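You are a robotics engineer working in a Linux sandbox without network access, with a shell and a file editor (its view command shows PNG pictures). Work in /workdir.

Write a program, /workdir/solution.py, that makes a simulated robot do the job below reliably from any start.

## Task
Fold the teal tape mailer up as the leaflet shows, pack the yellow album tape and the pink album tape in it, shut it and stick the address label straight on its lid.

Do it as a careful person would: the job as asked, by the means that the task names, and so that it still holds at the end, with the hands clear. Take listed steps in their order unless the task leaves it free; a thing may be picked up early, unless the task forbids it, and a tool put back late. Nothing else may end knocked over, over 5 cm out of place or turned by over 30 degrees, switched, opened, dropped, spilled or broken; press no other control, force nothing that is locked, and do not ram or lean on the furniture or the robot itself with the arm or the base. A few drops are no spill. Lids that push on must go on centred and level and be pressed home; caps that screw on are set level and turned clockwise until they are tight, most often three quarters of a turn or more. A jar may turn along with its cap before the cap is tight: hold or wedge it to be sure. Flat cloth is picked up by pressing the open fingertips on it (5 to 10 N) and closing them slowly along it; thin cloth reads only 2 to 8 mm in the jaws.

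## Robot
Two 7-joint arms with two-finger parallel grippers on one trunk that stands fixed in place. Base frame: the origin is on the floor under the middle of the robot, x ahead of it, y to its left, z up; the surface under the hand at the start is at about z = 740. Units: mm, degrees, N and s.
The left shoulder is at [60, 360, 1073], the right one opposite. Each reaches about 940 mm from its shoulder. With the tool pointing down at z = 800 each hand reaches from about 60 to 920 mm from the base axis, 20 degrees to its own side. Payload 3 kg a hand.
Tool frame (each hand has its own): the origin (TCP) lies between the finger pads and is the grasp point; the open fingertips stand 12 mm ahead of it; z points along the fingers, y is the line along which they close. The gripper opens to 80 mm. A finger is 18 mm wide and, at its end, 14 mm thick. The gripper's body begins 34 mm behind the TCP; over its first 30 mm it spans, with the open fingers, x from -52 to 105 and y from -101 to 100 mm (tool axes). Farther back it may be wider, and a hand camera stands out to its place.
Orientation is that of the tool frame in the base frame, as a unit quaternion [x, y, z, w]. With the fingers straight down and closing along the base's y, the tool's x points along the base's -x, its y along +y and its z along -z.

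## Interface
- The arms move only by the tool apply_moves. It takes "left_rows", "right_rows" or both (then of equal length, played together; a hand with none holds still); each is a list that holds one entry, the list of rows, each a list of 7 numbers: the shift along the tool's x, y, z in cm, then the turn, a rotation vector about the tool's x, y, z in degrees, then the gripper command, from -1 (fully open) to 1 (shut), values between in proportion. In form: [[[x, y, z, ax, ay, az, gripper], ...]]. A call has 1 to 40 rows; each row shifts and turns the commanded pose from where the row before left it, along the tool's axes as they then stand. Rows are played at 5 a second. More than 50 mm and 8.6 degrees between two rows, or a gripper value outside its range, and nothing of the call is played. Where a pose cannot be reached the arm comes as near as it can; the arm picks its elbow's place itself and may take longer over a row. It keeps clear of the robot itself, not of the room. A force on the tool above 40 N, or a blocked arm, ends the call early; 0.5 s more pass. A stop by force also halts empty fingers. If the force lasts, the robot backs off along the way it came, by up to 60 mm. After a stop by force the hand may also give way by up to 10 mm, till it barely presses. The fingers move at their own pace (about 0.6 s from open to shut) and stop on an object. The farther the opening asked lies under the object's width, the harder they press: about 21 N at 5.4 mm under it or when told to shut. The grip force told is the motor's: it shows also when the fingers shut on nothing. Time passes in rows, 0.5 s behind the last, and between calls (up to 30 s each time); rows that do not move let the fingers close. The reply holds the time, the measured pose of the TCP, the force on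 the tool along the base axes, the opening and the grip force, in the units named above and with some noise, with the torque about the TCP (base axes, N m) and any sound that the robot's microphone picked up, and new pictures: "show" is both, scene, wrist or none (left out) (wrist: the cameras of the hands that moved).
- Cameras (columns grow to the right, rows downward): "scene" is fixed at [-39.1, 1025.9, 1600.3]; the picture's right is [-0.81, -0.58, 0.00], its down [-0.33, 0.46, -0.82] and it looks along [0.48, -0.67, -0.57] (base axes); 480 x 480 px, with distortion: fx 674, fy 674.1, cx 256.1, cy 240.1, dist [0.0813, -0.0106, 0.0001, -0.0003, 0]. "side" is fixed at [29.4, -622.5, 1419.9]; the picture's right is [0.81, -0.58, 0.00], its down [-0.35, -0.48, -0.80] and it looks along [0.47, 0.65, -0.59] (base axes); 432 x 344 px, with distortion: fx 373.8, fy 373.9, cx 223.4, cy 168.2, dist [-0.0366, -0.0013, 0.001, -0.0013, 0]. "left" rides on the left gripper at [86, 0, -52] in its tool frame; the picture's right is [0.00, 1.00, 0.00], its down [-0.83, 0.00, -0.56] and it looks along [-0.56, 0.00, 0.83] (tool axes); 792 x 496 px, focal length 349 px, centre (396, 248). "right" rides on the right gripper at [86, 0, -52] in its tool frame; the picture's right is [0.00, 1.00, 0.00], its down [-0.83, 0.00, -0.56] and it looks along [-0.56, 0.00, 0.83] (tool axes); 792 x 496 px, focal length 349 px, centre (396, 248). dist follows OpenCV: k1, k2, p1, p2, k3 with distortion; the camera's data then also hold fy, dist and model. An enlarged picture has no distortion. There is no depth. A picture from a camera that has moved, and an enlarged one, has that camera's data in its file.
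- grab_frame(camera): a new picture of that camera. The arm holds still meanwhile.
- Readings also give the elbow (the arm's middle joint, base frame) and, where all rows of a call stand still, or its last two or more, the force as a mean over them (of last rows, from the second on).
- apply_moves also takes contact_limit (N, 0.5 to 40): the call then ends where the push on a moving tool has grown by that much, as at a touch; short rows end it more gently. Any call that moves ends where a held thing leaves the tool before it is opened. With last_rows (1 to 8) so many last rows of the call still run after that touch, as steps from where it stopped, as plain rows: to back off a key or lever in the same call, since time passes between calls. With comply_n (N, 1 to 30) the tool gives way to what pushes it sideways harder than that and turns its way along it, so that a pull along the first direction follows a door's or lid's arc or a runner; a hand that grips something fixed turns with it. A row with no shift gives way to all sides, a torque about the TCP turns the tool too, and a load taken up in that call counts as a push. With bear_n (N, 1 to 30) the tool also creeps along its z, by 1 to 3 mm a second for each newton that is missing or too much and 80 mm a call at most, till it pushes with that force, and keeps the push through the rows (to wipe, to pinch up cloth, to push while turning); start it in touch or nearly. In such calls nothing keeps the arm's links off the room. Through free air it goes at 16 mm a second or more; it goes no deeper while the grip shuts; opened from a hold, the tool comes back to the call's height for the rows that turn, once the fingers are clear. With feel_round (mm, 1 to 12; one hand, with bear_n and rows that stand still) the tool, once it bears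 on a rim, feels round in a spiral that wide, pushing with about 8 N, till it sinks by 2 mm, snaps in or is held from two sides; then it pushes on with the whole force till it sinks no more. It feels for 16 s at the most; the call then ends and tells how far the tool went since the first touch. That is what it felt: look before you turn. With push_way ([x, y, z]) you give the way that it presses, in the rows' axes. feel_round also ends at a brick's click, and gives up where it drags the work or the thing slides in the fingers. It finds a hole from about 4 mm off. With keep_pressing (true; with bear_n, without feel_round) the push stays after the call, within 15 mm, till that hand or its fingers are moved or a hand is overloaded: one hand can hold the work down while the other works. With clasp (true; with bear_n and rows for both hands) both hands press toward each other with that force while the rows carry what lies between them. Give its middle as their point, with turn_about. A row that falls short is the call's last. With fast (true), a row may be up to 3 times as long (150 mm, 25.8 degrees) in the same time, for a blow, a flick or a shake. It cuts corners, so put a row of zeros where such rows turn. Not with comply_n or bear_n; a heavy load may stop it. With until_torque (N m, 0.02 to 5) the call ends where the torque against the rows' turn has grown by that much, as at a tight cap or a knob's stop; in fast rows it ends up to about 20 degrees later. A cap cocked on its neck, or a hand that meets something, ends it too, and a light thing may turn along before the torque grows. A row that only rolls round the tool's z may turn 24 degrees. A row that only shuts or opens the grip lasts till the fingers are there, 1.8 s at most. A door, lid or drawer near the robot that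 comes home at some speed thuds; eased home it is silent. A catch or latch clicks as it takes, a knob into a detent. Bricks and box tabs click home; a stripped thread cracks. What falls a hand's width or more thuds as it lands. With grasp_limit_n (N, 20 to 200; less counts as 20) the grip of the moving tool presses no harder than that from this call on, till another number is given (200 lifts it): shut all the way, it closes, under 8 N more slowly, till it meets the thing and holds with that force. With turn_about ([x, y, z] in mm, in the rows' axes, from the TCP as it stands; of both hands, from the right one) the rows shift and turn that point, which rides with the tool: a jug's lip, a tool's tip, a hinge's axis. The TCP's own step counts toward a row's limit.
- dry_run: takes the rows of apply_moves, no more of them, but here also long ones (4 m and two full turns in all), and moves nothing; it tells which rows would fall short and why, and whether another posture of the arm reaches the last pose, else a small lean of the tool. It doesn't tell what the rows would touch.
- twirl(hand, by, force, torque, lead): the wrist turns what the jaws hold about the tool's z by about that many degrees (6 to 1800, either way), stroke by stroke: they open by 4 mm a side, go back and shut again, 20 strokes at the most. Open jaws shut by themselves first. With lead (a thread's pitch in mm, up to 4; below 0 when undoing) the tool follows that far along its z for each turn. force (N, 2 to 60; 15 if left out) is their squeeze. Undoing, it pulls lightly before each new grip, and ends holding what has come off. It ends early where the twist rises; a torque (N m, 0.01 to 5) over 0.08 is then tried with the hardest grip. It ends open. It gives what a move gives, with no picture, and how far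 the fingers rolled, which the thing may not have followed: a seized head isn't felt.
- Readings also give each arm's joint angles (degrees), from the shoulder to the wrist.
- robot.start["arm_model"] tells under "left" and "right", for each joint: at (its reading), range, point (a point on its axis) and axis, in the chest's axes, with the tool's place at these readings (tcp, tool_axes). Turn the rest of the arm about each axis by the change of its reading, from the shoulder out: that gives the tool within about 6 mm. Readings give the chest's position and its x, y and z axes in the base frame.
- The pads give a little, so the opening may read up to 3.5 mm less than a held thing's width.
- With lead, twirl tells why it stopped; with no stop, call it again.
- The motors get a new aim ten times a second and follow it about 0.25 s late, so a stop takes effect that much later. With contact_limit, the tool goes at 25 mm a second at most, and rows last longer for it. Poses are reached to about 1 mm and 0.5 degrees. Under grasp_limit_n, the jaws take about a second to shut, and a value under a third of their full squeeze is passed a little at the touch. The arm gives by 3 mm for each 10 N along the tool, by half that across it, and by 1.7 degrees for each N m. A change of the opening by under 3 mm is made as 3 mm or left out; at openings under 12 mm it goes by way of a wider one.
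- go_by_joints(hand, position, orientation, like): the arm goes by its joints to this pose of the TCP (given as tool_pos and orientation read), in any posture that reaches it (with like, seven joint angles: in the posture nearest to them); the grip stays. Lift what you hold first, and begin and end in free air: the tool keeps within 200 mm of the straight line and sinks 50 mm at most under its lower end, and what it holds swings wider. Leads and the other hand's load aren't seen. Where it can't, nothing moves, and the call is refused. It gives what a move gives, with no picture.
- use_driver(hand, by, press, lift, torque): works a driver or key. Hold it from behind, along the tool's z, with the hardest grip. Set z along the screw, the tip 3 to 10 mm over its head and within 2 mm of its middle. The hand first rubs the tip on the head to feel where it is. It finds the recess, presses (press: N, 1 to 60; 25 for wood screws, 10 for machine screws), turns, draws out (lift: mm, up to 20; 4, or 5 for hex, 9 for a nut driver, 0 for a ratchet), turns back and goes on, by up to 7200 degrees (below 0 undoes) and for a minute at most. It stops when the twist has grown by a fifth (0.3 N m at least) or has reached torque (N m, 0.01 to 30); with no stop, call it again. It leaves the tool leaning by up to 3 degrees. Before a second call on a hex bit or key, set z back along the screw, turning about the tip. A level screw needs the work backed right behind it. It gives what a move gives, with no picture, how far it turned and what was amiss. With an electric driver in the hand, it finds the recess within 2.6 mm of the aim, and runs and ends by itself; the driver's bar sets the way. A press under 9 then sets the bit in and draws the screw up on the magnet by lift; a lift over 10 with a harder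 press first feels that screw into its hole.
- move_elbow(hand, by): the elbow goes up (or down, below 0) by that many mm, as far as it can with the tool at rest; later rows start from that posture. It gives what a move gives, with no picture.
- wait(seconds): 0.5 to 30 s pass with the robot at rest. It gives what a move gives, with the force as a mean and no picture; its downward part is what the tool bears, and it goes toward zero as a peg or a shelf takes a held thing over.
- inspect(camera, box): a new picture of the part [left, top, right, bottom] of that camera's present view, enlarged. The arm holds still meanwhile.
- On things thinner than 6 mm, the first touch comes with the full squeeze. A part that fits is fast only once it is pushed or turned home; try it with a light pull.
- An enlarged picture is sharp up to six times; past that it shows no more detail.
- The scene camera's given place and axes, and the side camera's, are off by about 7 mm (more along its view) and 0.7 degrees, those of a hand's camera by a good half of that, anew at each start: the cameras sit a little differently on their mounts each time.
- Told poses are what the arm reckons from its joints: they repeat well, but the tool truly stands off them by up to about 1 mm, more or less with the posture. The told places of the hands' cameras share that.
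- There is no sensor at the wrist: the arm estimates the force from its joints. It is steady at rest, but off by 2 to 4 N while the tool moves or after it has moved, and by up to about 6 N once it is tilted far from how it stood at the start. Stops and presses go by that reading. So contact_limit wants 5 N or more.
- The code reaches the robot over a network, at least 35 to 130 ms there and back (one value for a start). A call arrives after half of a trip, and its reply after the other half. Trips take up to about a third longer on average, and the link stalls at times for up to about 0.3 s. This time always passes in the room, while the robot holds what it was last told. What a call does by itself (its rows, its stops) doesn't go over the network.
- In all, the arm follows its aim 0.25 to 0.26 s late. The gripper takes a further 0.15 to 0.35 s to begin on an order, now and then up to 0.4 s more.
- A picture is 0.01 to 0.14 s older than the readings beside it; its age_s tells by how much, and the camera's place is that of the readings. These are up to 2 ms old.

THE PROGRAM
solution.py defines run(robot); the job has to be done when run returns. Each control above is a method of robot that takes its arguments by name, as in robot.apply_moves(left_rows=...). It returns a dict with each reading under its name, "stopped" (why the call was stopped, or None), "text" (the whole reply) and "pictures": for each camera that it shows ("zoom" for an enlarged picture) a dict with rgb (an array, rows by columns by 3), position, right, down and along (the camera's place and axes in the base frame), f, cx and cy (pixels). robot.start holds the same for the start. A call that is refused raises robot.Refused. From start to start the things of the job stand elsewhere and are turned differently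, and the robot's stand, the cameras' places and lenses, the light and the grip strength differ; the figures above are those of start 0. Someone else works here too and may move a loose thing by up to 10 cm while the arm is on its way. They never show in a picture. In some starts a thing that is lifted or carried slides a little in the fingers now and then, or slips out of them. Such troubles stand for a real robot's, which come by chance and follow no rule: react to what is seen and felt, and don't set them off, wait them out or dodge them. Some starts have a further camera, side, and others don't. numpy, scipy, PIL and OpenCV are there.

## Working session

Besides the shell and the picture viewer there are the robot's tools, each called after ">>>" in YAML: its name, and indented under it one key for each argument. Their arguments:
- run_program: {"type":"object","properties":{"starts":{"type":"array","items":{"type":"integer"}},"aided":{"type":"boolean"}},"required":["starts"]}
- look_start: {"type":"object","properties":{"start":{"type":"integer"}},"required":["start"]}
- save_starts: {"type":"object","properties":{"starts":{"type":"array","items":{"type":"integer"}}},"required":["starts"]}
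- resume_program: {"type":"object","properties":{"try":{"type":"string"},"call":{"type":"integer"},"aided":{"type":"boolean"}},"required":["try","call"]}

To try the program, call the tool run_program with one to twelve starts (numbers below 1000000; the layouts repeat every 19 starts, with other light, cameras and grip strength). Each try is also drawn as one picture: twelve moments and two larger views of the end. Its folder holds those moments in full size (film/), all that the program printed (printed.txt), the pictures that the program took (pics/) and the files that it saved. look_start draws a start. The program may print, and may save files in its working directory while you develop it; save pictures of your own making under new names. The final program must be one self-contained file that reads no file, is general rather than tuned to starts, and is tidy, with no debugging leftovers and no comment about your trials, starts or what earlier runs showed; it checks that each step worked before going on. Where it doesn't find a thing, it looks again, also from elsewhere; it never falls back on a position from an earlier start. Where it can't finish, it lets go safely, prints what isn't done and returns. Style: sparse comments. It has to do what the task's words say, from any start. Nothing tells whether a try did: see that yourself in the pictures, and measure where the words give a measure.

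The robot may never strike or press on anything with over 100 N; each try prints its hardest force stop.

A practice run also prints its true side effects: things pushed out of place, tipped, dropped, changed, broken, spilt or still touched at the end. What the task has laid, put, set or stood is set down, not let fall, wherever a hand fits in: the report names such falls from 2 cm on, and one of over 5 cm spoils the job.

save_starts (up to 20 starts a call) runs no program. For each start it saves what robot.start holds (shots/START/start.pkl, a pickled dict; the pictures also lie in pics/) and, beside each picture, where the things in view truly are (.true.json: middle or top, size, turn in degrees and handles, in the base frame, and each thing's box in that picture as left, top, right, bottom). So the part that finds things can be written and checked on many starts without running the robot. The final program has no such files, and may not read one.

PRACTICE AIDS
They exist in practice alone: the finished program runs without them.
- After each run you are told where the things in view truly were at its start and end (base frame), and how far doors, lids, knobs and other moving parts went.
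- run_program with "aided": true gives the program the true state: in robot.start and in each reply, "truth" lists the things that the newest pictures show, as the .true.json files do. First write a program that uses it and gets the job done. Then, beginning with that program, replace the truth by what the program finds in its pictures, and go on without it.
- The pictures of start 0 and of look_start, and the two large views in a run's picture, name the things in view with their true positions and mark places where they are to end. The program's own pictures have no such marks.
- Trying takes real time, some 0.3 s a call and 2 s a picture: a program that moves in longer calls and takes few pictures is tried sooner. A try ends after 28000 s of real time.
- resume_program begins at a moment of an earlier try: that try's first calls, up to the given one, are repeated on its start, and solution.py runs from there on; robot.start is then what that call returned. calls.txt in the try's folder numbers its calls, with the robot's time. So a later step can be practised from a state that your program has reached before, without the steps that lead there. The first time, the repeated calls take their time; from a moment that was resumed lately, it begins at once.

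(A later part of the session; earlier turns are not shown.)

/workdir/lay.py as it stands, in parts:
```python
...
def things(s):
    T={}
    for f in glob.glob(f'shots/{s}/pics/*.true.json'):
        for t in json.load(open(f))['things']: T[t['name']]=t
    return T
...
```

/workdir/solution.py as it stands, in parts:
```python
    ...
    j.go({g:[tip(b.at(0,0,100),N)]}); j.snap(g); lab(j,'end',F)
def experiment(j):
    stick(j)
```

```bash
cd /workdir && ls runs/045_start0 runs/053_start0; for r in 031 041 045 050 052 053; do echo "== $r"; cat runs/${r}_start0/printed.txt | cut -c1-200; done
```

```text
runs/045_start0:
calls.txt
ck_down.pkl
ck_q2.pkl
ck_q3.pkl
ck_q4.pkl
ck_q5.pkl
ck_rolled.pkl
film
film.png
pics
printed.txt
solution.py

runs/053_start0:
calls.txt
ck_second.pkl
ck_sheared.pkl
film
film.png
printed.txt
solution.py
== 031
W #16 t26 L(102.0,21.1,7.3) F(-3,2,19) w79.8 R(-55.3,-59.5,55.2) F(2,2,1) w2.9 box(3,-1,13) y0 t11 bw=11 fw=76
touch #17 t29 L(101.9,21.1,7.7) F(-1,-0,2) w79.9 R(-56.9,-59.8,33.3) F(1,2,1) w2.9 box(1,-1,2) y0 t0 fw=89
32.899999999999956
free #18 t32 L(61.2,139.1,149.0) F(-1,0,0) w79.9 R(-56.4,-60.1,36.3) F(1,2,-1) w2.9 box(1,-1,3) y0 t2 bw=7 fw=88
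slid #19 t34 R(-56.4,-60.0,34.7) F(-1,-0,0) w2.9 box(1,-1,2) y0 t1 bw=7 fw=89
lid #20 t37 L(241.6,33.3,7.3) F(-6,2,17) w49.6 R(-56.4,-59.9,35.2) F(2,-0,1) w2.9 box(2,-1,3) y0 t1 bw=3 fw=88 lid=-2
[ck lid #20]
T10 #21 t38 R(-54.4,-60.0,54.2) F(2,0,-0) w2.9 box(3,-1,12) y0 t11 bw=11 fw=78
T25 #22 t40 R(-45.9,-60.7,82.3) F(-2,-0,-1) w2.9 box(6,-1,29) y0 t23 bw=19 fw=67 lid=4
T40 #23 t41 R(-30.9,-60.3,106.4) F(-8,-3,1) w2.9 box(14,-1,42) y0 t37 bw=31 fw=55 lid=6
T55 #24 t42 R(-12.4,-60.2,126.8) F(-5,-2,2) w2.9 box(24,-1,51) y0 t51 bw=46 fw=36 lid=5
T70 #25 t43 R(11.7,-60.4,140.0) F(-4,-3,2) w2.9 box(38,-1,57) y0 t67 bw=64 fw=15 lid=3
T85 #26 t44 R(36.4,-60.1,145.3) F(-2,-2,3) w2.9 box(52,-1,59) y0 t83 bw=82 fw=-9
T100 #27 t45 R(63.9,-59.9,143.3) F(-2,-0,2) w2.9 box(68,-1,58) y0 t98 bw=98 fw=-29
load #28 t46 R(64.6,-59.9,142.6) F(-0,-2,10) w2.9 box(68,-1,57) y0 t99 bw=99 fw=-31
off #29 t49 R(64.4,-59.7,142.4) F(-0,-3,11) w2.9 box(68,-1,57) y0 t99 bw=99 fw=-31
T112 #30 t50 R(97.2,-59.7,138.6) F(0,-3,6) w2.9 box(80,-1,55) y0 t111 bw=111 fw=-26
T125 #31 t51 R(127.9,-59.7,126.9) F(2,-1,6) w2.9 box(92,-1,49) y0 t124 bw=123 fw=-24
T138 #32 t52 R(152.6,-59.9,108.2) F(1,-2,5) w2.9 box(99,-1,41) y0 t137 bw=136 fw=-25 row=-2
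[ck over #34]
T120 #35 t59 R(113.9,-60.0,132.0) F(0,-0,0) w2.9 box(86,-1,51) y0 t119 bw=119 fw=-28
T100 #36 t61 R(65.5,-60.3,143.6) F(-1,-0,4) w2.9 box(70,-1,58) y0 t97 bw=97 fw=-26
T80 #37 t62 R(21.8,-59.8,140.8) F(-0,0,-1) w2.9 box(55,-1,59) y0 t72 bw=71 fw=-11
T60 #38 t62 R(-15.2,-60.1,128.9) F(-0,0,1) w2.9 box(28,-1,52) y0 t61 bw=66
T40 #39 t63 R(-41.5,-60.3,105.6) F(0,-1,0) w2.9 box(13,-1,39) y0 t41 bw=65 fw=27
T20 #40 t64 R(-54.1,-59.6,72.8) F(-2,-2,2) w2.9 box(5,0,22) y0 t21 bw=65 fw=59
T4 #41 t65 R(-55.6,-59.4,43.0) F(0,-1,0) w2.9 box(2,0,6) y0 t5 bw=65 fw=85
T0 #42 t66 R(-55.6,-60.1,35.5) F(1,-0,0) w2.9 box(2,-1,3) y0 t1 bw=65 fw=88
[ck turned #43]
== 041
left [-87.2, 60.8, 100.4, 149.1, -60.1, 61.7, 22.8]
q0 #45 t72 R(-56.1,-60.0,35.1) F(0,-2,-0) w2.7 box(1,-1,2) y0 t0 bw=66 fw=89
be #46 t76 L(102.6,129.5,37.9) F(1,-0,2) w0.0 box(2,-1,2) y0 t1 bw=62 fw=89
be5 #47 t77 L(82.5,119.7,38.5) F(1,11,14) w0.0 box(1,-3,2) y-1 t0 bw=71 fw=90 lbe=20 llw=-7
be40 #48 t78 L(57.3,118.9,40.3) F(0,0,3) w0.0 box(2,-1,2) y0 t1 bw=77 fw=89 lbe=44 llw=-5
be90 #49 t79 L(30.2,100.5,41.7) F(1,0,2) w0.0 box(1,-1,2) y0 t1 bw=83 fw=90 lbe=88 llw=-2
be138 #50 t80 L(32.1,71.6,45.1) F(-1,1,1) w0.0 box(2,-1,2) y0 t1 bw=78 fw=89 lbe=132 lid=-2 llw=-2
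bef #52 t85 L(-0.5,110.9,90.1) F(0,-1,0) w0.0 box(2,-1,2) y0 t1 fw=89 lbe=74 llw=-2
[ck q1 #52]
pinch #53 t90 L(-57.4,67.0,23.2) F(2,-0,2) w2.9 R(-56.8,-60.0,35.0) F(-3,-1,0) w2.7 box(0,0,2) y1 t1 bw=74 fw=88 lbe=74
rel #54 t95 L(-57.7,66.4,22.1) F(0,-0,1) w2.9 R(-68.8,-129.6,120.5) F(0,-1,-1) w0.0 box(0,-1,2) y0 t0 bw=74 fw=86 lbe=74
[ck q2 #54]
fe10 #56 t98 R(-62.9,-120.6,40.4) F(-2,-1,-1) w0.0 box(2,0,2) y1 t0 fw=86 lbe=74 rfe=10
fe45 #57 t98 R(-44.0,-120.8,40.2) F(-3,-0,-0) w0.0 box(7,4,2) y5 t0 fw=86 lbe=74 rfe=21
fe90 #58 t100 R(-20.9,-99.1,40.6) F(0,-2,-1) w0.0 box(4,3,2) y3 t0 fw=86 lbe=74 rfe=87
fe150 #59 t101 R(-27.5,-66.2,40.9) F(2,-2,-1) w0.0 box(1,0,2) y0 t0 bw=72 fw=86 lbe=74 rfe=146
fef #61 t106 R(0.2,-110.9,90.4) F(-1,0,-1) w0.0 box(1,0,2) y0 t0 fw=86 lbe=74 rfe=82
be #62 t109 R(102.3,-129.4,37.6) F(1,-0,-1) w0.0 box(1,-1,2) y0 t0 fw=86 lbe=74
be5 #63 t110 R(82.1,-116.7,34.3) F(1,-2,2) w0.0 box(1,0,1) y0 t0 fw=86 lbe=74 rbe=11 rfe=82
be40 #64 t111 R(57.1,-119.3,39.3) F(2,-2,-2) w0.0 box(0,0,2) y0 t1 fw=87 lbe=74 rbe=26 rfe=82
be90 #65 t112 R(32.1,-103.7,43.1) F(4,-8,0) w0.0 box(0,0,5) y0 t2 fw=87 lbe=74 low=2 rbe=76 rfe=82 rlw=15
be138 #66 t113 R(35.4,-76.4,45.8) F(6,-11,1) w0.0 box(8,9,5) y7 t2 bw=92 fw=87 lbe=74 low=2 rbe=105 rfe=82 rlw=38
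bef #68 t118 R(0.5,-110.4,90.5) F(1,0,0) w0.0 box(0,-2,5) y0 t3 fw=86 lbe=73 low=2 rbe=60 rfe=82 rlw=24
[ck q3 #68]
tilt #69 t121 R(-89.3,-201.6,90.7) F(-0,0,-0) w0.0 L(-32.4,66.6,87.2) F(-1,0,1) w2.9 box(12,-2,37) y1 t35 bw=68 fw=65 lbe=73 low=2 rfe=82
l #71 t126 R(44.0,-74.8,134.9) F(-0,-3,-1) w0.0 L(-31.9,67.2,87.8) F(-0,3,2) w2.9 box(14,-1,38) y2 t35 fw=64 lbe=73 low=2 rbe=108 rfe=112 riw=7 row=100 rwt=10
flat #74 t132 R(-59.3,-205.9,111.1) F(-1,-0,-1) w0.0 L(-64.1,66.4,20.3) F(0,-1,9) w2.9 box(1,-1,3) y-1 t1 bw=58 fw=64 lbe=73 rfe=82 row=50
[ck q4 #75]
== 045
pinch #53 t90 L(-56.9,69.6,24.7) F(2,-0,1) w2.9 R(-56.6,-59.9,35.0) F(-4,-2,0) w2.7 box(1,0,2) y1 t0 bw=74 fw=88 lbe=74
rel #54 t95 L(-59.8,70.3,23.7) F(-0,-0,3) w2.9 R(-69.1,-129.8,120.4) F(0,-0,-1) w0.0 box(1,0,2) y0 t0 bw=73 fw=79 lbe=74
[ck q2 #54]
be #55 t98 R(60.9,-105.0,38.7) F(1,0,0) w79.9 box(1,0,2) y0 t0 bw=73 fw=79 lbe=74
be1 #56 t100 R(-4.7,-90.7,40.4) F(3,-2,-0) w60.3 box(0,-1,2) y0 t0 fw=80 lbe=74 rbe=66
beo #57 t103 R(43.7,-150.3,42.4) F(-0,-1,-0) w0.0 box(1,0,2) y0 t0 fw=79 lbe=74 rbe=30
be45 #58 t104 R(54.6,-118.9,40.4) F(1,-1,-1) w0.0 box(2,0,2) y1 t0 fw=79 lbe=74 rbe=52
be90 #59 t106 R(31.9,-99.7,44.0) F(0,-1,-0) w0.0 box(0,-1,2) y0 t0 fw=79 lbe=74 rbe=90
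be140 #60 t108 R(34.1,-71.6,44.6) F(-1,-1,1) w0.0 box(1,0,2) y1 t0 bw=76 fw=79 lbe=74 rbe=134
bef #62 t112 R(0.0,-110.5,89.8) F(0,-0,-3) w0.0 box(1,0,2) y0 t0 fw=79 lbe=74 rbe=76
fe10 #64 t116 R(-63.1,-121.4,40.2) F(-1,-1,-1) w0.0 box(4,1,2) y2 t0 fw=79 lbe=74 rbe=76 rfe=14
fe45 #65 t117 R(-44.0,-121.8,40.0) F(-2,1,0) w0.0 box(6,4,2) y4 t0 fw=79 lbe=74 rbe=76 rfe=34
fe90 #66 t118 R(-21.2,-100.0,40.2) F(0,-1,0) w0.0 box(3,1,2) y2 t0 fw=79 lbe=74 rbe=76 rfe=88
fe150 #67 t119 R(-28.2,-67.0,40.3) F(0,-3,-1) w0.0 box(1,0,2) y1 t0 bw=73 fw=79 lbe=74 rbe=76 rfe=142
fef #69 t124 R(0.0,-110.6,89.6) F(0,2,-1) w0.0 box(1,0,2) y0 t0 fw=79 lbe=74 rbe=76 rfe=80
[ck q3 #69]
tilt #70 t127 R(-90.0,-200.7,90.2) F(1,1,-0) w0.0 L(-31.9,69.7,89.5) F(-1,-0,2) w2.9 box(11,0,35) y0 t35 bw=68 fw=65 lbe=74 rfe=80
l #72 t133 R(43.4,-74.3,133.8) F(-0,-1,-1) w0.0 L(-31.4,70.5,89.7) F(1,0,4) w2.9 box(13,1,35) y1 t35 fw=64 lbe=74 rbe=111 rfe=110 riw=8 row=99 rwt=11
flat #75 t139 R(-59.4,-205.5,110.0) F(-0,-1,-2) w0.0 L(-65.3,69.0,21.6) F(-1,0,6) w2.9 box(2,-1,1) y0 t0 bw=63 fw=64 lbe=74 rfe=80 row=51
[ck q4 #75]
u90 #76 t143 L(-59.3,69.4,24.8) F(-1,-1,2) w2.9 R(66.4,-30.6,202.9) F(0,-0,-2) w0.0 box(1,0,2) y0 t0 bw=89 fw=81 lbe=74 lid=2
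u103 #77 t145 L(-59.5,69.5,24.4) F(-2,-0,1) w2.9 R(21.3,-30.9,198.6) F(1,-0,-0) w0.0 box(0,0,6) y0 t5 bw=92 fw=86 lbe=74 lid=9
lean0 #78 t146 L(-57.4,69.2,24.3) F(-5,-0,0) w2.9 box(-1,-1,2) y-1 t1 bw=92 fw=90 lbe=74 lid=12 llw=-8 tuck=7
lean4 #79 t147 L(-55.5,69.8,25.5) F(-5,-0,2) w3.4 box(-2,-2,2) y-2 t1 bw=91 fw=91 lbe=74 lid=14 llw=-13 tuck=10
lean7 #80 t148 L(-53.4,69.5,25.1) F(-5,1,4) w3.8 box(-3,-4,2) y-4 t0 bw=92 fw=92 lbe=74 lid=11 llw=-21 tuck=10
held #81 t151 L(-52.6,69.5,26.4) F(-1,-3,6) w3.4 R(0.3,-201.5,149.0) F(1,-1,0) w0.0 box(2,-2,3) y-1 t1 bw=91 fw=92 lbe=78 llw=-6
held #82 t155 L(-52.4,69.7,26.4) F(-1,-2,6) w3.4 R(0.5,-201.2,149.1) F(1,-1,0) w0.0 box(2,-2,3) y-1 t1 bw=91 fw=92 lbe=78 llw=-6
[ck q5 #83]
r90 #84 t158 R(0.3,-125.4,90.6) F(1,-1,-1) w35.8 L(-52.3,69.8,26.4) F(-0,-1,6) w3.2 box(2,-1,3) y-1 t1 fw=92 lbe=79 rbe=89 rfe=89 riw=5 row=86 rwt=5
v77 #85 t159 R(0.7,-103.1,90.6) F(0,-5,-3) w35.1 L(-52.1,70.2,26.7) F(-2,2,6) w3.4 box(2,-1,4) y-1 t2 fw=92 lbe=79 rbe=90 rfe=90 riw=12 row=90 rwt=20
v63 #86 t161 R(0.1,-88.9,79.9) F(0,-5,-1) w35.3 L(-52.1,70.3,26.3) F(-2,0,6) w3.4 box(2,-1,3) y-1 t1 fw=92 lbe=80 rbe=90 rfe=90 riw=11 row=90 rwt=49
v52 #87 t162 R(0.5,-77.4,64.9) F(2,-4,5) w35.4 L(-52.1,70.2,25.8) F(0,0,5) w3.2 box(3,0,2) y-1 t1 fw=92 lbe=80 rbe=90 rfe=90 riw=22 row=90 rwt=68
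v47 #88 t163 R(0.0,-72.7,46.0) F(0,0,2) w38.6 L(-52.5,69.9,25.8) F(0,0,6) w3.6 box(3,0,2) y-1 t1 bw=91 fw=91 lbe=81 rbe=90 rfe=90 riw=57 row=90 rwt=69
v52 #89 t164 R(0.4,-75.5,38.5) F(-1,2,2) w33.0 L(-52.5,69.7,25.9) F(0,0,6) w3.5 box(3,-1,3) y0 t1 bw=91 fw=91 lbe=82 rbe=90 rfe=90 riw=72 row=90 rwt=69
v57 #90 t165 R(0.3,-77.7,33.3) F(0,1,2) w27.3 L(-52.5,69.6,25.9) F(0,0,6) w3.5 box(3,-1,3) y0 t1 bw=91 fw=91 lbe=82 rbe=90 rfe=90 riw=83 row=90 rwt=70
[ck down #90]
sq16 #91 t167 R(-0.2,-84.8,27.8) F(-1,2,1) w15.0 L(-52.5,69.6,26.0) F(0,0,6) w3.5 box(4,-1,3) y0 t1 fw=91 lbe=82 rbe=90 rfe=90 riw=105 row=90 rwt=70
sq #93 t169 R(-0.4,-85.3,27.8) F(-1,-0,0) w9.2 L(-52.4,69.8,26.3) F(0,1,6) w3.4 box(3,0,3) y0 t1 fw=91 lbe=79 rbe=90 rfe=90 riw=111 row=90 rwt=69
[ck rolled #94]
== 050
lean0 #108 t190 R(0.3,-85.1,88.8) F(1,-1,-1) w40.3 box(1,0,2) y0 t0 fw=89 lbe=74 rbe=90 rfe=90 riw=106 row=90 rwt=73
    [('right wall top', 72.9), ('right inner wall', 106.1), ('right outer wall', 89.8), ('front wall', 89.2)] []
z18 #110 t193 R(-0.2,-83.9,19.8) F(0,-3,2) w30.2 box(1,0,2) y0 t0 bw=83 fw=89 lbe=74 rbe=90 rfe=90 riw=106 row=90 rwt=73
    [('right inner wall', 106.1), ('right outer wall', 90.2), ('right wall top', 73.0), ('front wall', 89.3), ('back wall', 82.9)] []
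z14 #111 t194 R(-0.0,-83.4,18.9) F(-2,-3,11) w30.2 box(1,0,2) y0 t0 bw=83 fw=89 lbe=74 rbe=90 rfe=90 riw=100 row=90 rwt=79
    [('right inner wall', 100.2), ('right outer wall', 90.4), ('right wall top', 79.0), ('front wall', 89.3), ('back wall', 83.2)] []
z11 #112 t195 R(0.1,-83.0,18.4) F(-2,-4,19) w30.2 box(1,0,2) y0 t0 bw=84 fw=89 lbe=74 rbe=90 rfe=90 riw=98 row=90 rwt=83 heard: click, click
    [('right inner wall', 97.5), ('right outer wall', 90.4), ('right wall top', 82.8), ('front wall', 89.3), ('back wall', 83.5)] ['heard: click, click']
z8 #113 t197 R(0.3,-82.6,17.8) F(-3,-5,24) w30.2 box(1,0,2) y0 t0 bw=84 fw=89 lbe=74 rbe=90 rfe=90 riw=92 row=90 rwt=88
    [('right inner wall', 91.9), ('right outer wall', 90.4), ('right wall top', 88.5), ('front wall', 89.3), ('back wall', 84.0)] []
sq #114 t199 R(0.4,-84.3,17.6) F(-4,-9,26) w9.5 box(1,0,2) y0 t0 bw=87 fw=89 lbe=74 rbe=90 rfe=90 riw=90 row=90 rwt=91
    [('right outer wall', 90.4), ('right inner wall', 89.9), ('right wall top', 90.6), ('front wall', 89.3), ('back wall', 87.3)] []
up #115 t203 R(-0.5,-84.4,90.2) F(-0,-0,-1) w40.5 box(0,0,2) y0 t0 fw=90 lbe=74 rbe=90 rfe=90 riw=90 row=90 rwt=89
    [('right wall top', 89.3), ('right inner wall', 90.0), ('right outer wall', 89.5), ('front wall', 89.5)] []
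[ck first #115]
== 052
pinch #116 t208 R(-58.4,-54.8,41.7) F(3,-0,-0) w2.9 box(0,-1,3) y0 t1 bw=88 fw=90 lbe=74
left #117 t212 L(-69.1,129.5,120.5) F(-0,0,1) w0.0 box(0,-1,4) y0 t2 bw=88 fw=89 llw=-6
fe10 #119 t214 L(-62.9,120.1,39.5) F(-2,-1,1) w0.0 box(1,-2,4) y-1 t2 bw=88 fw=89 lbe=74 lfe=8
fe45 #120 t215 L(-44.2,120.9,39.3) F(-3,-1,1) w0.0 box(5,-6,2) y-5 t1 bw=88 fw=89 lbe=74 lfe=17
fe90 #121 t217 L(-21.8,98.7,39.1) F(-2,1,2) w0.0 box(1,-1,3) y-1 t2 bw=88 fw=89 lbe=74 lfe=89 llw=-6
fe155 #122 t218 L(-29.7,63.6,39.3) F(-1,1,2) w0.0 box(0,-1,3) y0 t2 bw=88 fw=89 lbe=74 lfe=151 llw=-6
fef #124 t222 L(-0.3,110.2,89.7) F(-1,1,1) w0.0 box(0,0,3) y0 t2 fw=89 lbe=74 lfe=86 llw=-6
[ck p1 #124]
tilt #125 t225 L(-90.9,200.4,89.7) F(-0,-0,2) w0.0 R(-17.2,-55.1,102.0) F(0,-1,-2) w2.9 box(13,-1,38) y0 t30 bw=88 fw=89 lfe=85
l10 #127 t228 L(-23.8,200.6,58.4) F(-2,0,0) w0.0 box(14,-1,38) y0 t30 bw=88 fw=89 lbe=74 lfe=85 low=6 lwt=2
l25 #128 t229 L(-9.3,195.6,79.7) F(-2,-2,0) w0.0 box(15,0,39) y-1 t31 bw=88 fw=89 lbe=74 lfe=85 low=17 lwt=5
l45 #129 t230 L(12.4,176.0,104.8) F(-3,0,1) w0.0 box(15,0,38) y-2 t32 bw=86 fw=88 lbe=80 lfe=85 low=36 lwt=8
l65 #130 t231 L(29.3,145.1,123.2) F(-3,3,1) w0.0 box(13,0,38) y-1 t32 bw=86 fw=87 lbe=85 lfe=86 llw=-6 low=59 lwt=7
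l80 #131 t232 L(38.3,117.7,131.0) F(-2,2,2) w0.0 box(13,1,38) y-1 t33 bw=87 fw=87 lbe=88 lfe=88 llw=-6 low=77 lwt=6
l92 #132 t233 L(42.0,94.4,134.4) F(-2,1,1) w0.0 box(13,1,38) y-1 t32 bw=87 fw=87 lbe=90 lfe=90 llw=-6 low=90 lwt=6
l100 #133 t234 L(42.8,78.7,133.9) F(-0,5,2) w0.0 box(14,1,39) y-1 t32 fw=87 lbe=90 lfe=90 llw=-6 low=90 lwt=29
flat #136 t241 L(-59.0,205.0,110.4) F(-0,-1,1) w0.0 R(-60.9,-54.3,42.5) F(2,3,6) w2.9 box(0,2,7) y0 t3 bw=87 fw=87 lfe=86 low=47 lwt=12
[ck p2 #136]
r90 #138 t245 L(0.3,105.3,109.3) F(-1,3,1) w53.8 box(1,1,3) y0 t1 fw=89 lbe=90 lfe=90 llw=-6 low=90 lwt=23
v51 #139 t246 L(0.1,85.9,91.3) F(-2,3,2) w53.6 box(1,1,3) y0 t1 fw=89 lbe=90 lfe=90 llw=-6 low=90 lwt=49
v37 #140 t247 L(-0.1,71.5,67.3) F(0,1,4) w53.9 box(1,1,2) y0 t0 fw=89 lbe=90 lfe=90 llw=-6 low=90 lwt=78
v33 #141 t248 L(0.2,66.2,46.8) F(-0,-0,4) w51.0 box(0,0,1) y0 t0 bw=88 fw=89 lbe=90 lfe=90 llw=-6 low=90 lwt=99
v41 #142 t249 L(0.5,70.5,32.6) F(-1,-2,4) w44.0 box(0,0,1) y0 t0 bw=88 fw=89 lbe=90 lfe=90 llw=-6 low=90 lwt=99
v52 #143 t250 L(0.1,75.3,25.6) F(-2,-2,4) w33.3 box(0,0,1) y0 t0 bw=88 fw=89 lbe=90 lfe=90 llw=-6 low=90 lwt=99
sq18 #144 t252 L(-0.4,81.1,25.3) F(-2,-6,3) w21.7 box(0,2,2) y0 t0 bw=88 fw=89 lbe=89 lfe=89 llw=-6 low=89 lwt=95
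sq #145 t254 L(-0.2,83.4,28.7) F(-2,-5,1) w16.9 box(0,3,3) y0 t1 bw=88 fw=89 lbe=89 lfe=89 llw=-6 low=89 lwt=81
[ck second #145]
== 053
sq #146 t257 L(0.4,80.1,23.4) F(0,2,5) w18.1 R(-57.8,-54.8,41.5) F(1,0,4) w2.9 box(0,0,2) y0 t0 bw=88 fw=89 lbe=90 lfe=90 llw=-6 low=90 lwt=78
wait #147 t260 L(0.6,82.5,23.2) F(1,1,6) w13.7 R(-57.9,-55.0,41.3) F(1,-0,4) w2.9 box(0,0,2) y0 t0 bw=88 fw=89 lbe=90 lfe=90 llw=-6 low=90 lwt=71
o3 #148 t260 L(0.5,83.6,23.1) F(1,2,1) w9.4 R(-58.1,-55.8,41.4) F(1,-4,4) w2.9 box(-1,-1,1) y0 t0 bw=87 fw=89 lbe=90 lfe=90 llw=-6 low=90 lwt=70
o6 #149 t261 L(0.4,83.2,23.1) F(-0,-0,4) w10.2 R(-58.1,-55.7,41.4) F(1,-2,4) w2.9 box(-1,-1,1) y0 t0 bw=87 fw=89 lbe=90 lfe=90 llw=-6 low=90 lwt=69
o9 #150 t262 L(-0.0,83.3,23.1) F(2,-2,6) w11.2 R(-58.1,-55.2,41.4) F(2,-1,4) w2.9 box(-1,0,1) y1 t0 bw=87 fw=89 lbe=90 lfe=90 llw=-6 low=90 lwt=69
o12 #151 t263 L(0.1,83.3,23.1) F(1,-5,5) w12.2 R(-58.0,-54.8,41.4) F(3,1,4) w2.9 box(-1,0,1) y1 t0 bw=87 fw=89 lbe=90 lfe=90 llw=-6 low=90 lwt=68
o0 #152 t266 L(0.2,84.9,22.0) F(1,0,2) w9.4 R(-57.9,-54.9,41.4) F(2,0,4) w2.9 box(-1,0,2) y1 t0 bw=89 fw=89 lbe=90 lfe=90 llw=-6 low=90 lwt=81 heard: click, click
[ck sheared #152]
press #153 t269 L(0.4,84.5,21.0) F(-5,3,22) w9.4 box(-1,0,1) y0 t0 bw=89 fw=89 lbe=90 lfe=90 llw=-6 low=90 lwt=81
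home #154 t272 L(0.6,83.3,17.6) F(-6,3,27) w20.4 box(-1,0,1) y0 t0 bw=89 fw=89 lbe=90 lfe=90 llw=-6 low=90 lwt=90
up #155 t274 L(-0.8,84.6,88.1) F(-1,-0,1) w20.4 box(-1,0,2) y0 t0 fw=89 lbe=90 lfe=90 llw=-6 low=90 lwt=89
[ck second #155]
```

View /workdir/start0/pics/000_scene.png

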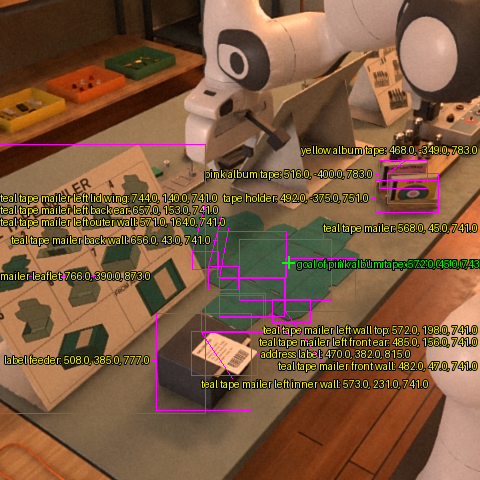

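```bash
cd /workdir && for r in 031 041 045 050 052 053 054 056 062 064 065 066 067; do echo "== $r"; python3 - <<EOF
s=open('runs/${r}_start0/solution.py').read()
print(s[s.rindex('def experiment'):][:2500])
EOF
done
```

```text
== 031
def experiment(j):
    if CK:
        stand_front(j,'left'); slide(j,'right',Frame((470,27,740),0)); page(j,'left'); return
    j.truebox(); A='left' if j.box.yaw+j.box.origin[1]/8>0 else 'right'
    x,y=j.box.origin[:2]
    raise_front(j,A); stand_front(j,A); slide(j,OTHER[A],Frame((max(375,min(x-30,470)),y*.6,740),0)); page(j,A)

== 041
def experiment(j):
    A,B='left','right'; a,b=j.box.of(A),j.box.of(B)
    j.arms.last=j.robot.move_elbow(hand=B,by=-170)
    LIKE[6]=60
    w=tip(a.at(-20,200,200),a.tool(35,0,10)); joints(j,A,w[0],w[1]); j.tell('q0',B)
    back_ear(j,A)
    j.mark('q1')
    j.up,j.v,j.out=17,66,10
    j.go({A:[tip(a.at(-56.5,85,100),a.tool(90,0,10),24),hold(j,A,dz=45),hold(j,A,lean=-3,dz=5,speed=80),to(w=0,rest=3)]}); j.tell('pinch',A,B)
    j.go({B:[grip(16),to(rest=1),tip(b.at(-56.5,65,100),b.tool(90,0,5)),tip(b.at(-70,130,120),b.tool(0,0,20),0)],A:[to(rest=3),hold(j,A,lean=-3,dz=3)]}); j.tell('rel',A,B)
    j.up+=4
    j.mark('q2')
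    front_ear(j,B,150); back_ear(j,B)
    j.mark('q3')
    lift(j,B)
    j.snap('left')
    j.mark('q4')

== 045
def experiment(j):
    A,B='left','right'; a,b=j.box.of(A),j.box.of(B)
    j.up,j.v,j.out=23,69,22
    j.go({A:[tip(a.at(-56.5,95,100),a.tool(90,0,22),24),hold(j,A,dz=45),hold(j,A,lean=-3,speed=80),to(w=0,rest=3)]}); j.tell('pinch',A,B)
    j.go({B:[grip(16),to(rest=1),tip(b.at(-56.5,65,100),b.tool(90,0,5)),tip(b.at(-70,130,120),b.tool(0,0,20),0)],A:[to(rest=3),hold(j,A,lean=-10,dz=-1)]}); j.tell('rel',A,B)
    j.mark('q2')
    back_ear(j,B); front_ear(j,B,150)
    j.mark('q3')
    lift(j,B)
    j.mark('q4')
    upright(j,B)
    j.snap('left')
    j.mark('q5')
    roll(j,B)

== 050
def experiment(j):
    A,B='left','right'; a,b=j.box.of(A),j.box.of(B); M=b.tool(0)
    def t(tag):
        j.tell(tag,B); print('   ',[(x['name'][17:],x['now']) for x in j.robot.truth if 'now' in x and 'left' not in x['name'] and 'wall' in x['name']],[l for l in j.arms.last['text'].split('\n') if not l.startswith(('left','right','chest','clock'))][:3])
    j.robot.n=107
    j.arms.aim={h:j.arms.pose(h) for h in SIDE}; j.arms.gap[B]=40
    j.go({A:[hold(j,A,0,0,speed=10,rest=2)]}); t('lean0')
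    j.go({B:[tip(b.at(0,85,26),M,30,speed=80)]})
    for z in (18,14,11,8):
        j.go({B:[tip(b.at(0,85,z),M,speed=10,rest=2)]}); t(f'z{z}')
    j.go({B:[to(w=0,rest=5)]}); t('sq')
    j.go({B:[grip(40),to(rest=2),tip(b.at(0,85,90),M,speed=80)]}); t('up')
    j.mark('first')

== 052
def experiment(j):
    A,B='left','right'; a,b=j.box.of(A),j.box.of(B)
    j.quiet='right'; anchor(j,B,40,56,25); leave(j,A)
    front_ear(j,A,155)
    j.mark('p1')
    lift(j,A,sag=6)
    j.mark('p2')
    j.go({B:[hold(j,B,0,-1,dz=-2,speed=20)]})
    roll(j,A)
    j.mark('second')

== 053
def experiment(j):
    A,B='left','right'; a,b=j.box.of(A),j.box.of(B)
    def at(v,z,out,w=None,**k): return tip(a.at(0,v,z),a.tool(0,0,out),w,**k)
    j.go({A:[grip(26),at(79,23,0,speed=20),to(w=0,rest=3)]}); j.tell('sq',A,B)
    j.go({A:[at(81,23,0,speed=10,rest=8)]}); j.tell('wait',A,B)
    for o,v in ((3,82),(6,83),(9,84),(12,84)):
        j.go({A:[at(v,23,o,speed=10,rest=1)]}); j.tell(f'o{o}',A,B)
    j.go({A:[at(85,23,0,speed=10,rest=3)]}); j.tell('o0',A,B)
    j.mark('sheared')
    if j.arms.width(A)>12: return
    j.go({A:[grip(14),at(85,21,0,speed=30),to(w=0,rest=3),at(85,15,0,speed=10,rest=3)]}); j.tell('press',A)
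    j.go({A:[grip(20),at(85,10,0,speed=10,rest=4)]}); j.tell('home',A)
    j.go({A:[at(85,90,0,speed=80)]}); j.tell('up',A)
    j.mark('second')

== 054
def experiment(j):
    j.things={'yellow album tape':dict(centre=[468,-349,783],yaw=-136),'pink album tape':dict(centre=[516,-400,783],yaw=-136)}
    a,b=j.box.of('left'),j.box.of('right')
    j.go({'left':[tip(a.at(-20,120,160),a.tool(0)),tip(a.at(-20,280,250),a.tool(45))]})
    leave(j,'right')
    j.go({'right':[tip(b.at(-40,180,200),b.tool(45))]})
    j.mark('tray')
    pack(j,'yellow album tape',2.8,26,35)
    j.mark('one')
    pack(j,'pink album tape',19.8,28,43)
    j.mark('packed')

== 056
def experiment(j):
    j.quiet=('right w','right o','right i','right f','right b','left wall','left o','left i','left f','left b','front','back')
    j.go({'right':[tip(j.box.of('right').at(-60,80,260),j.box.of('right').tool(90))]})
    steady(j,'left'); j.mark('steady')
    crease_tuck(j,'right'); j.mark('tuck')
    wing(j,'right'); j.mark('w1'); unsteady(j,'left')
    steady(j,'right'); wing(j,'left',gap=12); unsteady(j,'right'); j.tell('end')
    j.snap('scene','side')
    j.mark('wings')

== 062
def experiment(j):
    wing(j,'right'); unsteady(j,'left'); steady(j,'right')
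    wing(j,'left',gap=12); j.mark('wings')
    crease_tuck(j,'left'); j.mark('tuck')
    tuck_in(j,'left'); unsteady(j,'right'); j.tell('free','left'); j.mark('cage')
    shut(j,'left'); j.mark('shut')
    j.snap('left')

== 064
def experiment(j):
    unsteady(j,'right'); lean_on(j,'right'); j.mark('lean')
    shut(j,'left'); j.mark('shut')
    j.snap('left')

== 065
def experiment(j):
    j.box=Frame((467.5,29,740),0)
    shut(j,'left'); j.mark('shut')
    j.snap('left')

== 066
def experiment(j):
    j.box=Frame((469,29,740),0); h='right'; a=j.box.of(h)
    j.go({h:[tip(a.at(0,110,100),a.tool(90,0,43),speed=60),tip(a.at(-20,170,200),a.tool(70,0,20))]})
    f=Frame((470,382,740),5); h='left'
    j.go({h:[tip(j.box.at(-50,100,220),j.box.tool(30)),tip(f.at(-40,0,170),f.tool(0))]}); j.snap(h); j.mark('look')
    j.go({h:[tip(f.at(-70,0,110),f.tool(0,-35))]}); j.snap(h)
    j.go({h:[tip(f.at(-30,-30,130),f.tool(60,0,30))]}); j.snap(h)
    j.snap('scene')

== 067
def experiment(j):
    j.quiet=('right','left','front','back','lid','tuck')
    take_label(j,Frame((470,382,740),5))
```

```bash
cd /workdir && cat lay.py card.py util.py fast.py | head -200; python3 - <<'EOF'
from lay import *
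for s in range(19):
    T=things(s)
    b=T['teal tape mailer']
    def g(n):
        t=T.get(n)
        return f"({t['centre'][0]:.0f},{t['centre'][1]:.0f},{t['yaw']:.0f})" if t else '-'
    print(s,'box',g('teal tape mailer'),'label',g('address label'),'holder',g('tape holder'),'Y',g('yellow album tape'),'P',g('pink album tape'),[ (n[:6],g(n)) for n in T if 'leaflet' in n])
EOF
```

```text
import json,glob,numpy as np,cv2
def things(s):
    T={}
    for f in glob.glob(f'shots/{s}/pics/*.true.json'):
        for t in json.load(open(f))['things']: T[t['name']]=t
    return T
half=[(-117.5,0),(-117.5,85.5),(-115.5,113),(-100,137),(-60,137),(-58,88),(-58,150),(-51,216),(51,216),(58,150),(58,88),(60,137),(100,137),(115.5,113),(117,80),(140,115),(165,129),(203,129),(221,78),(227,73),(275,73),(282.5,60),(282.5,0)]
OUT=np.array(half+[(u,-v) for u,v in half[::-1]])
def R2(a): a=np.radians(a); return np.array([[np.cos(a),-np.sin(a)],[np.sin(a),np.cos(a)]])
if __name__=='__main__':
    names=set()
    W,H=400,300;sc=0.3
    M=np.full((H*5,W*4,3),255,np.uint8)
    for s in range(19):
        T=things(s); names|=set(T)
        im=np.full((H,W,3),255,np.uint8)
        px=lambda P:np.array([[W/2-y*sc,H-(x-100)*sc] for x,y in P],np.int32)
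        b=T['teal tape mailer']
        cv2.fillPoly(im,[px(OUT@R2(b['yaw']+90).T+b['centre'][:2])],(130,130,0))
        for n,t in T.items():
            if 'size' in t and 'centre' in t and 'teal' not in n:
                a,c=t['size'][:2]
                if t['tilt']==90: c=t['size'][2]
                P=np.array([[-a,-c],[a,-c],[a,c],[-a,c]])/2@R2(t['yaw']).T+t['centre'][:2]
                cv2.polylines(im,[px(P)],True,(0,0,200) if 'label' in n else (0,0,0))
        k=[n for n in T if 'leaflet' in n and 'mailer' not in n]
        if k:
            xe=T[k[0]]['centre'][0]-411; cv2.polylines(im,[px([(xe,-660),(xe,660)])],False,(200,0,0))
        cv2.polylines(im,[px([(100,0),(130,0)])],False,(200,0,0))
        cv2.putText(im,f"{s} box {b['centre'][:2]} {b['yaw']+90}",(3,14),0,0.45,(0,0,0)); cv2.rectangle(im,(0,0),(W-1,H-1),(150,150,150))
        M[s//4*H:s//4*H+H,s%4*W:s%4*W+W]=im
    cv2.imwrite('v/lay.png',M); print(names)
import numpy as np,cv2
from scipy.spatial.transform import Rotation as R
from scipy.spatial import ConvexHull
def _T(p,ax,deg):
    M=R.from_rotvec(np.array(ax,float)*np.radians(deg)).as_matrix();T=np.eye(4);T[:3,:3]=M;p=np.array([*p,1.4]);T[:3,3]=p-M@p;return T
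def panels(f,**a):
    g=lambda k:a.get(k,0);o={}
    def put(n,T,P):
        Q=np.array([(u,v,z,1) for u,v in P for z in(0,2.8)],float)@T.T;o[n]=np.array([f.at(*q[:3]) for q in Q])
    rect=lambda a,b,c,d:[(a,c),(a,d),(b,d),(b,c)]
    F=_T((56.5,0),(0,1,0),g('t'));put('floor',F,rect(-56.5,56.5,-88,88))
    FW=F@_T((-56.5,0),(0,1,0),g('fw'));put('fw',FW,rect(-117.5,-58,-85.5,85.5))
    BW=F@_T((56.5,0),(0,-1,0),g('bw'));put('bw',BW,rect(58,117,-85.5,85.5))
    LD=BW@_T((117,0),(0,-1,0),g('lid'));put('lid',LD,rect(118,227,-77.5,77.5))
    put('tuck',LD@_T((227,0),(0,-1,0),g('tuck')),[(228,-73),(275,-73),(282.5,-60),(282.5,60),(275,73),(228,73)])
    for s,c in((1,'l'),(-1,'r')):
        m=lambda P:[(u,s*v) for u,v in P];H=lambda v,k:_T((0,s*v),(s,0,0),g(c+k))
        E=[(60,85),(60,137),(100,137),(115.5,113),(115.5,85)]
        put(c+'fe',FW@H(84,'fe'),m([(-u,v) for u,v in E]));put(c+'be',BW@H(84,'be'),m(E))
        put(c+'w',LD@H(76,'w'),m([(120,78),(140,115),(165,129),(203,129),(221,78)]))
        O=F@H(88,'o');put(c+'o',O,m(rect(-58,58,89,149)));T=O@H(149.5,'t');put(c+'t',T,m(rect(-54,54,150,155.5)))
        put(c+'i',T@H(156,'i'),m([(-54,157),(54,157),(51,215.5),(39,218),(-39,218),(-51,215.5)]))
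    return o
def draw(parts,centre,az,el,sc=1.0,size=400):
    d=np.array([np.cos(np.radians(el))*np.cos(np.radians(az)),np.cos(np.radians(el))*np.sin(np.radians(az)),-np.sin(np.radians(el))])
    r=np.cross(d,[0,0,1]);r/=np.linalg.norm(r);w=np.cross(d,r);im=np.full((size,size,3),255,np.uint8);zb=np.full((size,size),1e9);yy,xx=np.mgrid[:size,:size]
    for P,col in parts:
        Q=(P-centre)@np.array([r,w,d]).T*sc+[size/2,size/2,0];H=ConvexHull(Q,qhull_options='QJ')
        for t,e in zip(H.simplices,H.equations):
            if e[2]>-1e-3: continue
            m=np.zeros((size,size),np.uint8);cv2.fillConvexPoly(m,np.round(Q[t,:2]).astype(np.int32),1);k=m>0
            z=np.clip(-(e[0]*xx[k]+e[1]*yy[k]+e[3])/e[2],Q[t,2].min(),Q[t,2].max());n=z<zb[k];i=(yy[k][n],xx[k][n]);zb[i]=z[n]
            im[i]=np.array(col)*(0.45+0.55*abs(e[:3]@[.35,.55,.76]))
    return im
import json,numpy as np,cv2
from PIL import Image
def load(f):
    c=json.load(open(f.replace('.png','.json')))
    c={k:(np.array(v,float) if isinstance(v,list) else v) for k,v in c.items()}
    c['rgb']=np.array(Image.open(f).convert('RGB'));return c
def proj(c,P):
    d=np.asarray(P,float)-c['position'];z=d@c['along']
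    x=d@c['right']/z;y=d@c['down']/z
    if 'dist' in c:
        k1,k2,p1,p2,k3=c['dist'];r2=x*x+y*y;s=1+k1*r2+k2*r2**2+k3*r2**3
        x,y=x*s+2*p1*x*y+p2*(r2+2*x*x),y*s+p1*(r2+2*y*y)+2*p2*x*y
    return np.stack([c['cx']+c['f']*x,c['cy']+c.get('fy',c['f'])*y],-1)
def ray(c,u,v): return c['along']+c['right']*(u-c['cx'])/c['f']+c['down']*(v-c['cy'])/c['f']
def back(c,u,v,z):
    d=ray(c,u,v);return c['position']+d*(z-c['position'][2])/d[2]
import numpy as np
from card import panels
def cloud(P,step=3):
    """points on a convex panel given as (2n,3) prism"""
    V=(P[0::2]+P[1::2])/2;o=[];c=V.mean(0)
    for a,b in zip(V,np.roll(V,-1,0)):
        n=int(np.linalg.norm(b-a)/step)+2;E=a+(b-a)*np.linspace(0,1,n)[:,None];o.append(E)
        for k in(.25,.5,.75): o.append((c+(E-c)*k)[::3])
    return np.concatenate(o+[c[None]])
def sbox(Q,c,h):
    d=np.abs(Q-c)-h;return np.linalg.norm(np.maximum(d,0),axis=-1)+np.minimum(d.max(-1),0)
def sdf(pts,t,M,w):
    """distances (fingers, rest) from card mid-plane points; t = fingertip centre"""
    Q=(pts-t)@M;Q[:,2]*=-1;A=Q.copy();A[:,1]=np.abs(A[:,1])-w/2
    th=14+np.clip((A[:,2]-17.3)*12.5/17.7,0,12.5)
    f=sbox(A-np.c_[0*th,th/2,0*th],[0,0,23.5],np.c_[9+0*th,th/2,23.5+0*th])
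    r=np.minimum.reduce([sbox(Q,[0,0,77],[21,102,31]),sbox(Q,[0,0,92],[31,30,20]),sbox(Q,[87.5,0,65],[17.5,18,17]),sbox(Q,[55,0,80],[35,10,7]),
        np.maximum(np.hypot(Q[:,0],Q[:,1])-44,np.abs(Q[:,2]-190)-80)])
    return f.min()-1.4,r.min()-1.4
import itertools
CORN=np.array([*itertools.product((-21,21),(-102,102),(46,108)),*itertools.product((70,105),(-18,18),(48,82))],float)*[1,1,-1]
def corners(t,M): return t+CORN@M.T
0 box (568,45,-91) label (470,382,-85) holder (492,-375,-136) Y (468,-349,-136) P (516,-400,-136) [('mailer', '(766,390,-88)')]
1 box (542,109,-102) label (562,399,-76) holder (531,-316,-42) Y (508,-342,-42) P (555,-289,-42) [('pickup', '(776,-320,90)')]
2 box (467,-25,-100) label (462,330,-60) holder (490,-413,100) Y (525,-407,100) P (456,-419,100) [('pickup', '(726,-420,90)')]
3 box (420,-22,-91) label (374,387,-125) holder (431,-321,-99) Y (397,-316,-99) P (466,-327,-99) [('pickup', '(676,-370,90)'), ('mailer', '(650,381,-89)')]
4 box (496,-76,-85) label (415,279,-87) holder (459,-380,172) Y (464,-345,172) P (454,-415,172) [('mailer', '(713,335,-86)'), ('pickup', '(726,-420,90)')]
5 box (368,63,-91) label (355,348,-74) holder (415,-297,147) Y (434,-268,147) P (395,-326,147) [('pickup', '(676,-320,90)'), ('mailer', '(633,435,-90)')]
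6 box (533,39,-119) label (482,345,-93) holder (580,-308,160) Y (592,-276,160) P (568,-341,160) [('mailer', '(789,365,-90)')]
7 box (540,-81,-89) label (498,280,-104) holder (584,-422,167) Y (592,-388,167) P (576,-456,167) []
8 box (416,-14,-74) label (394,393,-93) holder (473,-369,144) Y (494,-341,144) P (452,-398,144) [('pickup', '(726,-370,90)'), ('mailer', '(695,379,-95)')]
9 box (352,-17,-101) label (395,273,-90) holder (460,-374,2) Y (461,-409,2) P (458,-339,2) [('pickup', '(676,-420,90)'), ('mailer', '(635,331,-84)')]
10 box (535,-75,-73) label (546,353,-122) holder (598,-382,94) Y (633,-379,94) P (563,-385,94) []
11 box (433,53,-90) label (489,433,-112) holder (519,-294,139) Y (542,-268,139) P (496,-321,139) []
12 box (551,123,-100) label (545,454,-82) holder (604,-236,-109) Y (571,-224,-109) P (637,-247,-109) []
13 box (436,10,-91) label (460,348,-95) holder (568,-384,18) Y (579,-417,18) P (557,-350,18) [('mailer', '(759,382,-83)')]
14 box (408,-47,-116) label (405,247,-102) holder - Y (348,-454,-178) P (351,-524,-178) [('pickup', '(676,-470,90)')]
15 box (386,-57,-97) label (274,281,-69) holder - Y (417,-445,135) P (367,-494,135) [('pickup', '(626,-470,90)'), ('mailer', '(595,274,-88)')]
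16 box (447,59,-82) label (343,410,-93) holder - Y (433,-266,82) P (364,-256,82) []
17 box (496,36,-82) label (428,400,-96) holder (468,-289,-153) Y (452,-258,-153) P (484,-320,-153) [('pickup', '(726,-320,90)')]
18 box (437,-33,-88) label (462,344,-112) holder (560,-337,69) Y (592,-350,69) P (527,-325,69) [('mailer', '(784,392,-89)')]
```

```bash
cd /workdir && python3 lay.py && python3 - <<'EOF'
from lay import *
for s in range(19):
    T=things(s)
    print(s,[(n,[round(x) for x in t['centre']]) for n,t in T.items() if not any(k in n for k in('teal','album','label','holder','leaflet'))][:4])
EOF
```

```text
{'teal tape mailer inside', 'teal tape mailer front wall', 'teal tape mailer right inner wall', 'teal tape mailer left outer wall', 'pink album tape', 'red pole magnet', 'teal tape mailer', 'teal tape mailer left lid wing', 'blue pole magnet', 'teal tape mailer lid', 'pickup leaflet', 'teal tape mailer left wall top', 'mailer leaflet', 'tube block', 'teal tape mailer right front ear', 'teal tape mailer left inner wall', 'preamp tube', 'teal tape mailer left front ear', 'power tube', 'teal tape mailer right wall top', 'teal tape mailer right back ear', 'address label', 'tape holder', 'yellow album tape', 'teal tape mailer back wall', 'teal tape mailer right outer wall', 'rectifier tube', 'label feeder', 'teal tape mailer left back ear', 'teal tape mailer tuck flap', 'teal tape mailer right lid wing'}
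0 []
1 [('power tube', [585, -457, 794]), ('preamp tube', [520, -457, 780])]
2 []
3 [('power tube', [485, -507, 794]), ('preamp tube', [420, -507, 780]), ('rectifier tube', [485, -565, 788])]
4 [('preamp tube', [470, -615, 780]), ('power tube', [535, -557, 794]), ('rectifier tube', [535, -615, 788]), ('tube block', [490, -615, 750])]
5 [('power tube', [485, -457, 794]), ('preamp tube', [420, -457, 780])]
6 [('power tube', [585, -507, 794]), ('preamp tube', [520, -507, 780])]
7 [('preamp tube', [570, -607, 780]), ('power tube', [635, -607, 794])]
8 [('power tube', [535, -507, 794]), ('preamp tube', [470, -565, 780]), ('rectifier tube', [535, -565, 788]), ('tube block', [490, -565, 750])]
9 [('blue pole magnet', [815, 159, 759]), ('red pole magnet', [815, 51, 759])]
10 [('preamp tube', [570, -557, 780]), ('power tube', [635, -557, 794])]
11 []
12 []
13 []
14 [('power tube', [485, -607, 794]), ('preamp tube', [420, -607, 780])]
15 [('power tube', [435, -607, 794]), ('blue pole magnet', [765, 55, 759]), ('red pole magnet', [765, 1, 759])]
16 []
17 [('power tube', [535, -457, 794])]
18 [('preamp tube', [520, -507, 780]), ('power tube', [585, -507, 794])]
```

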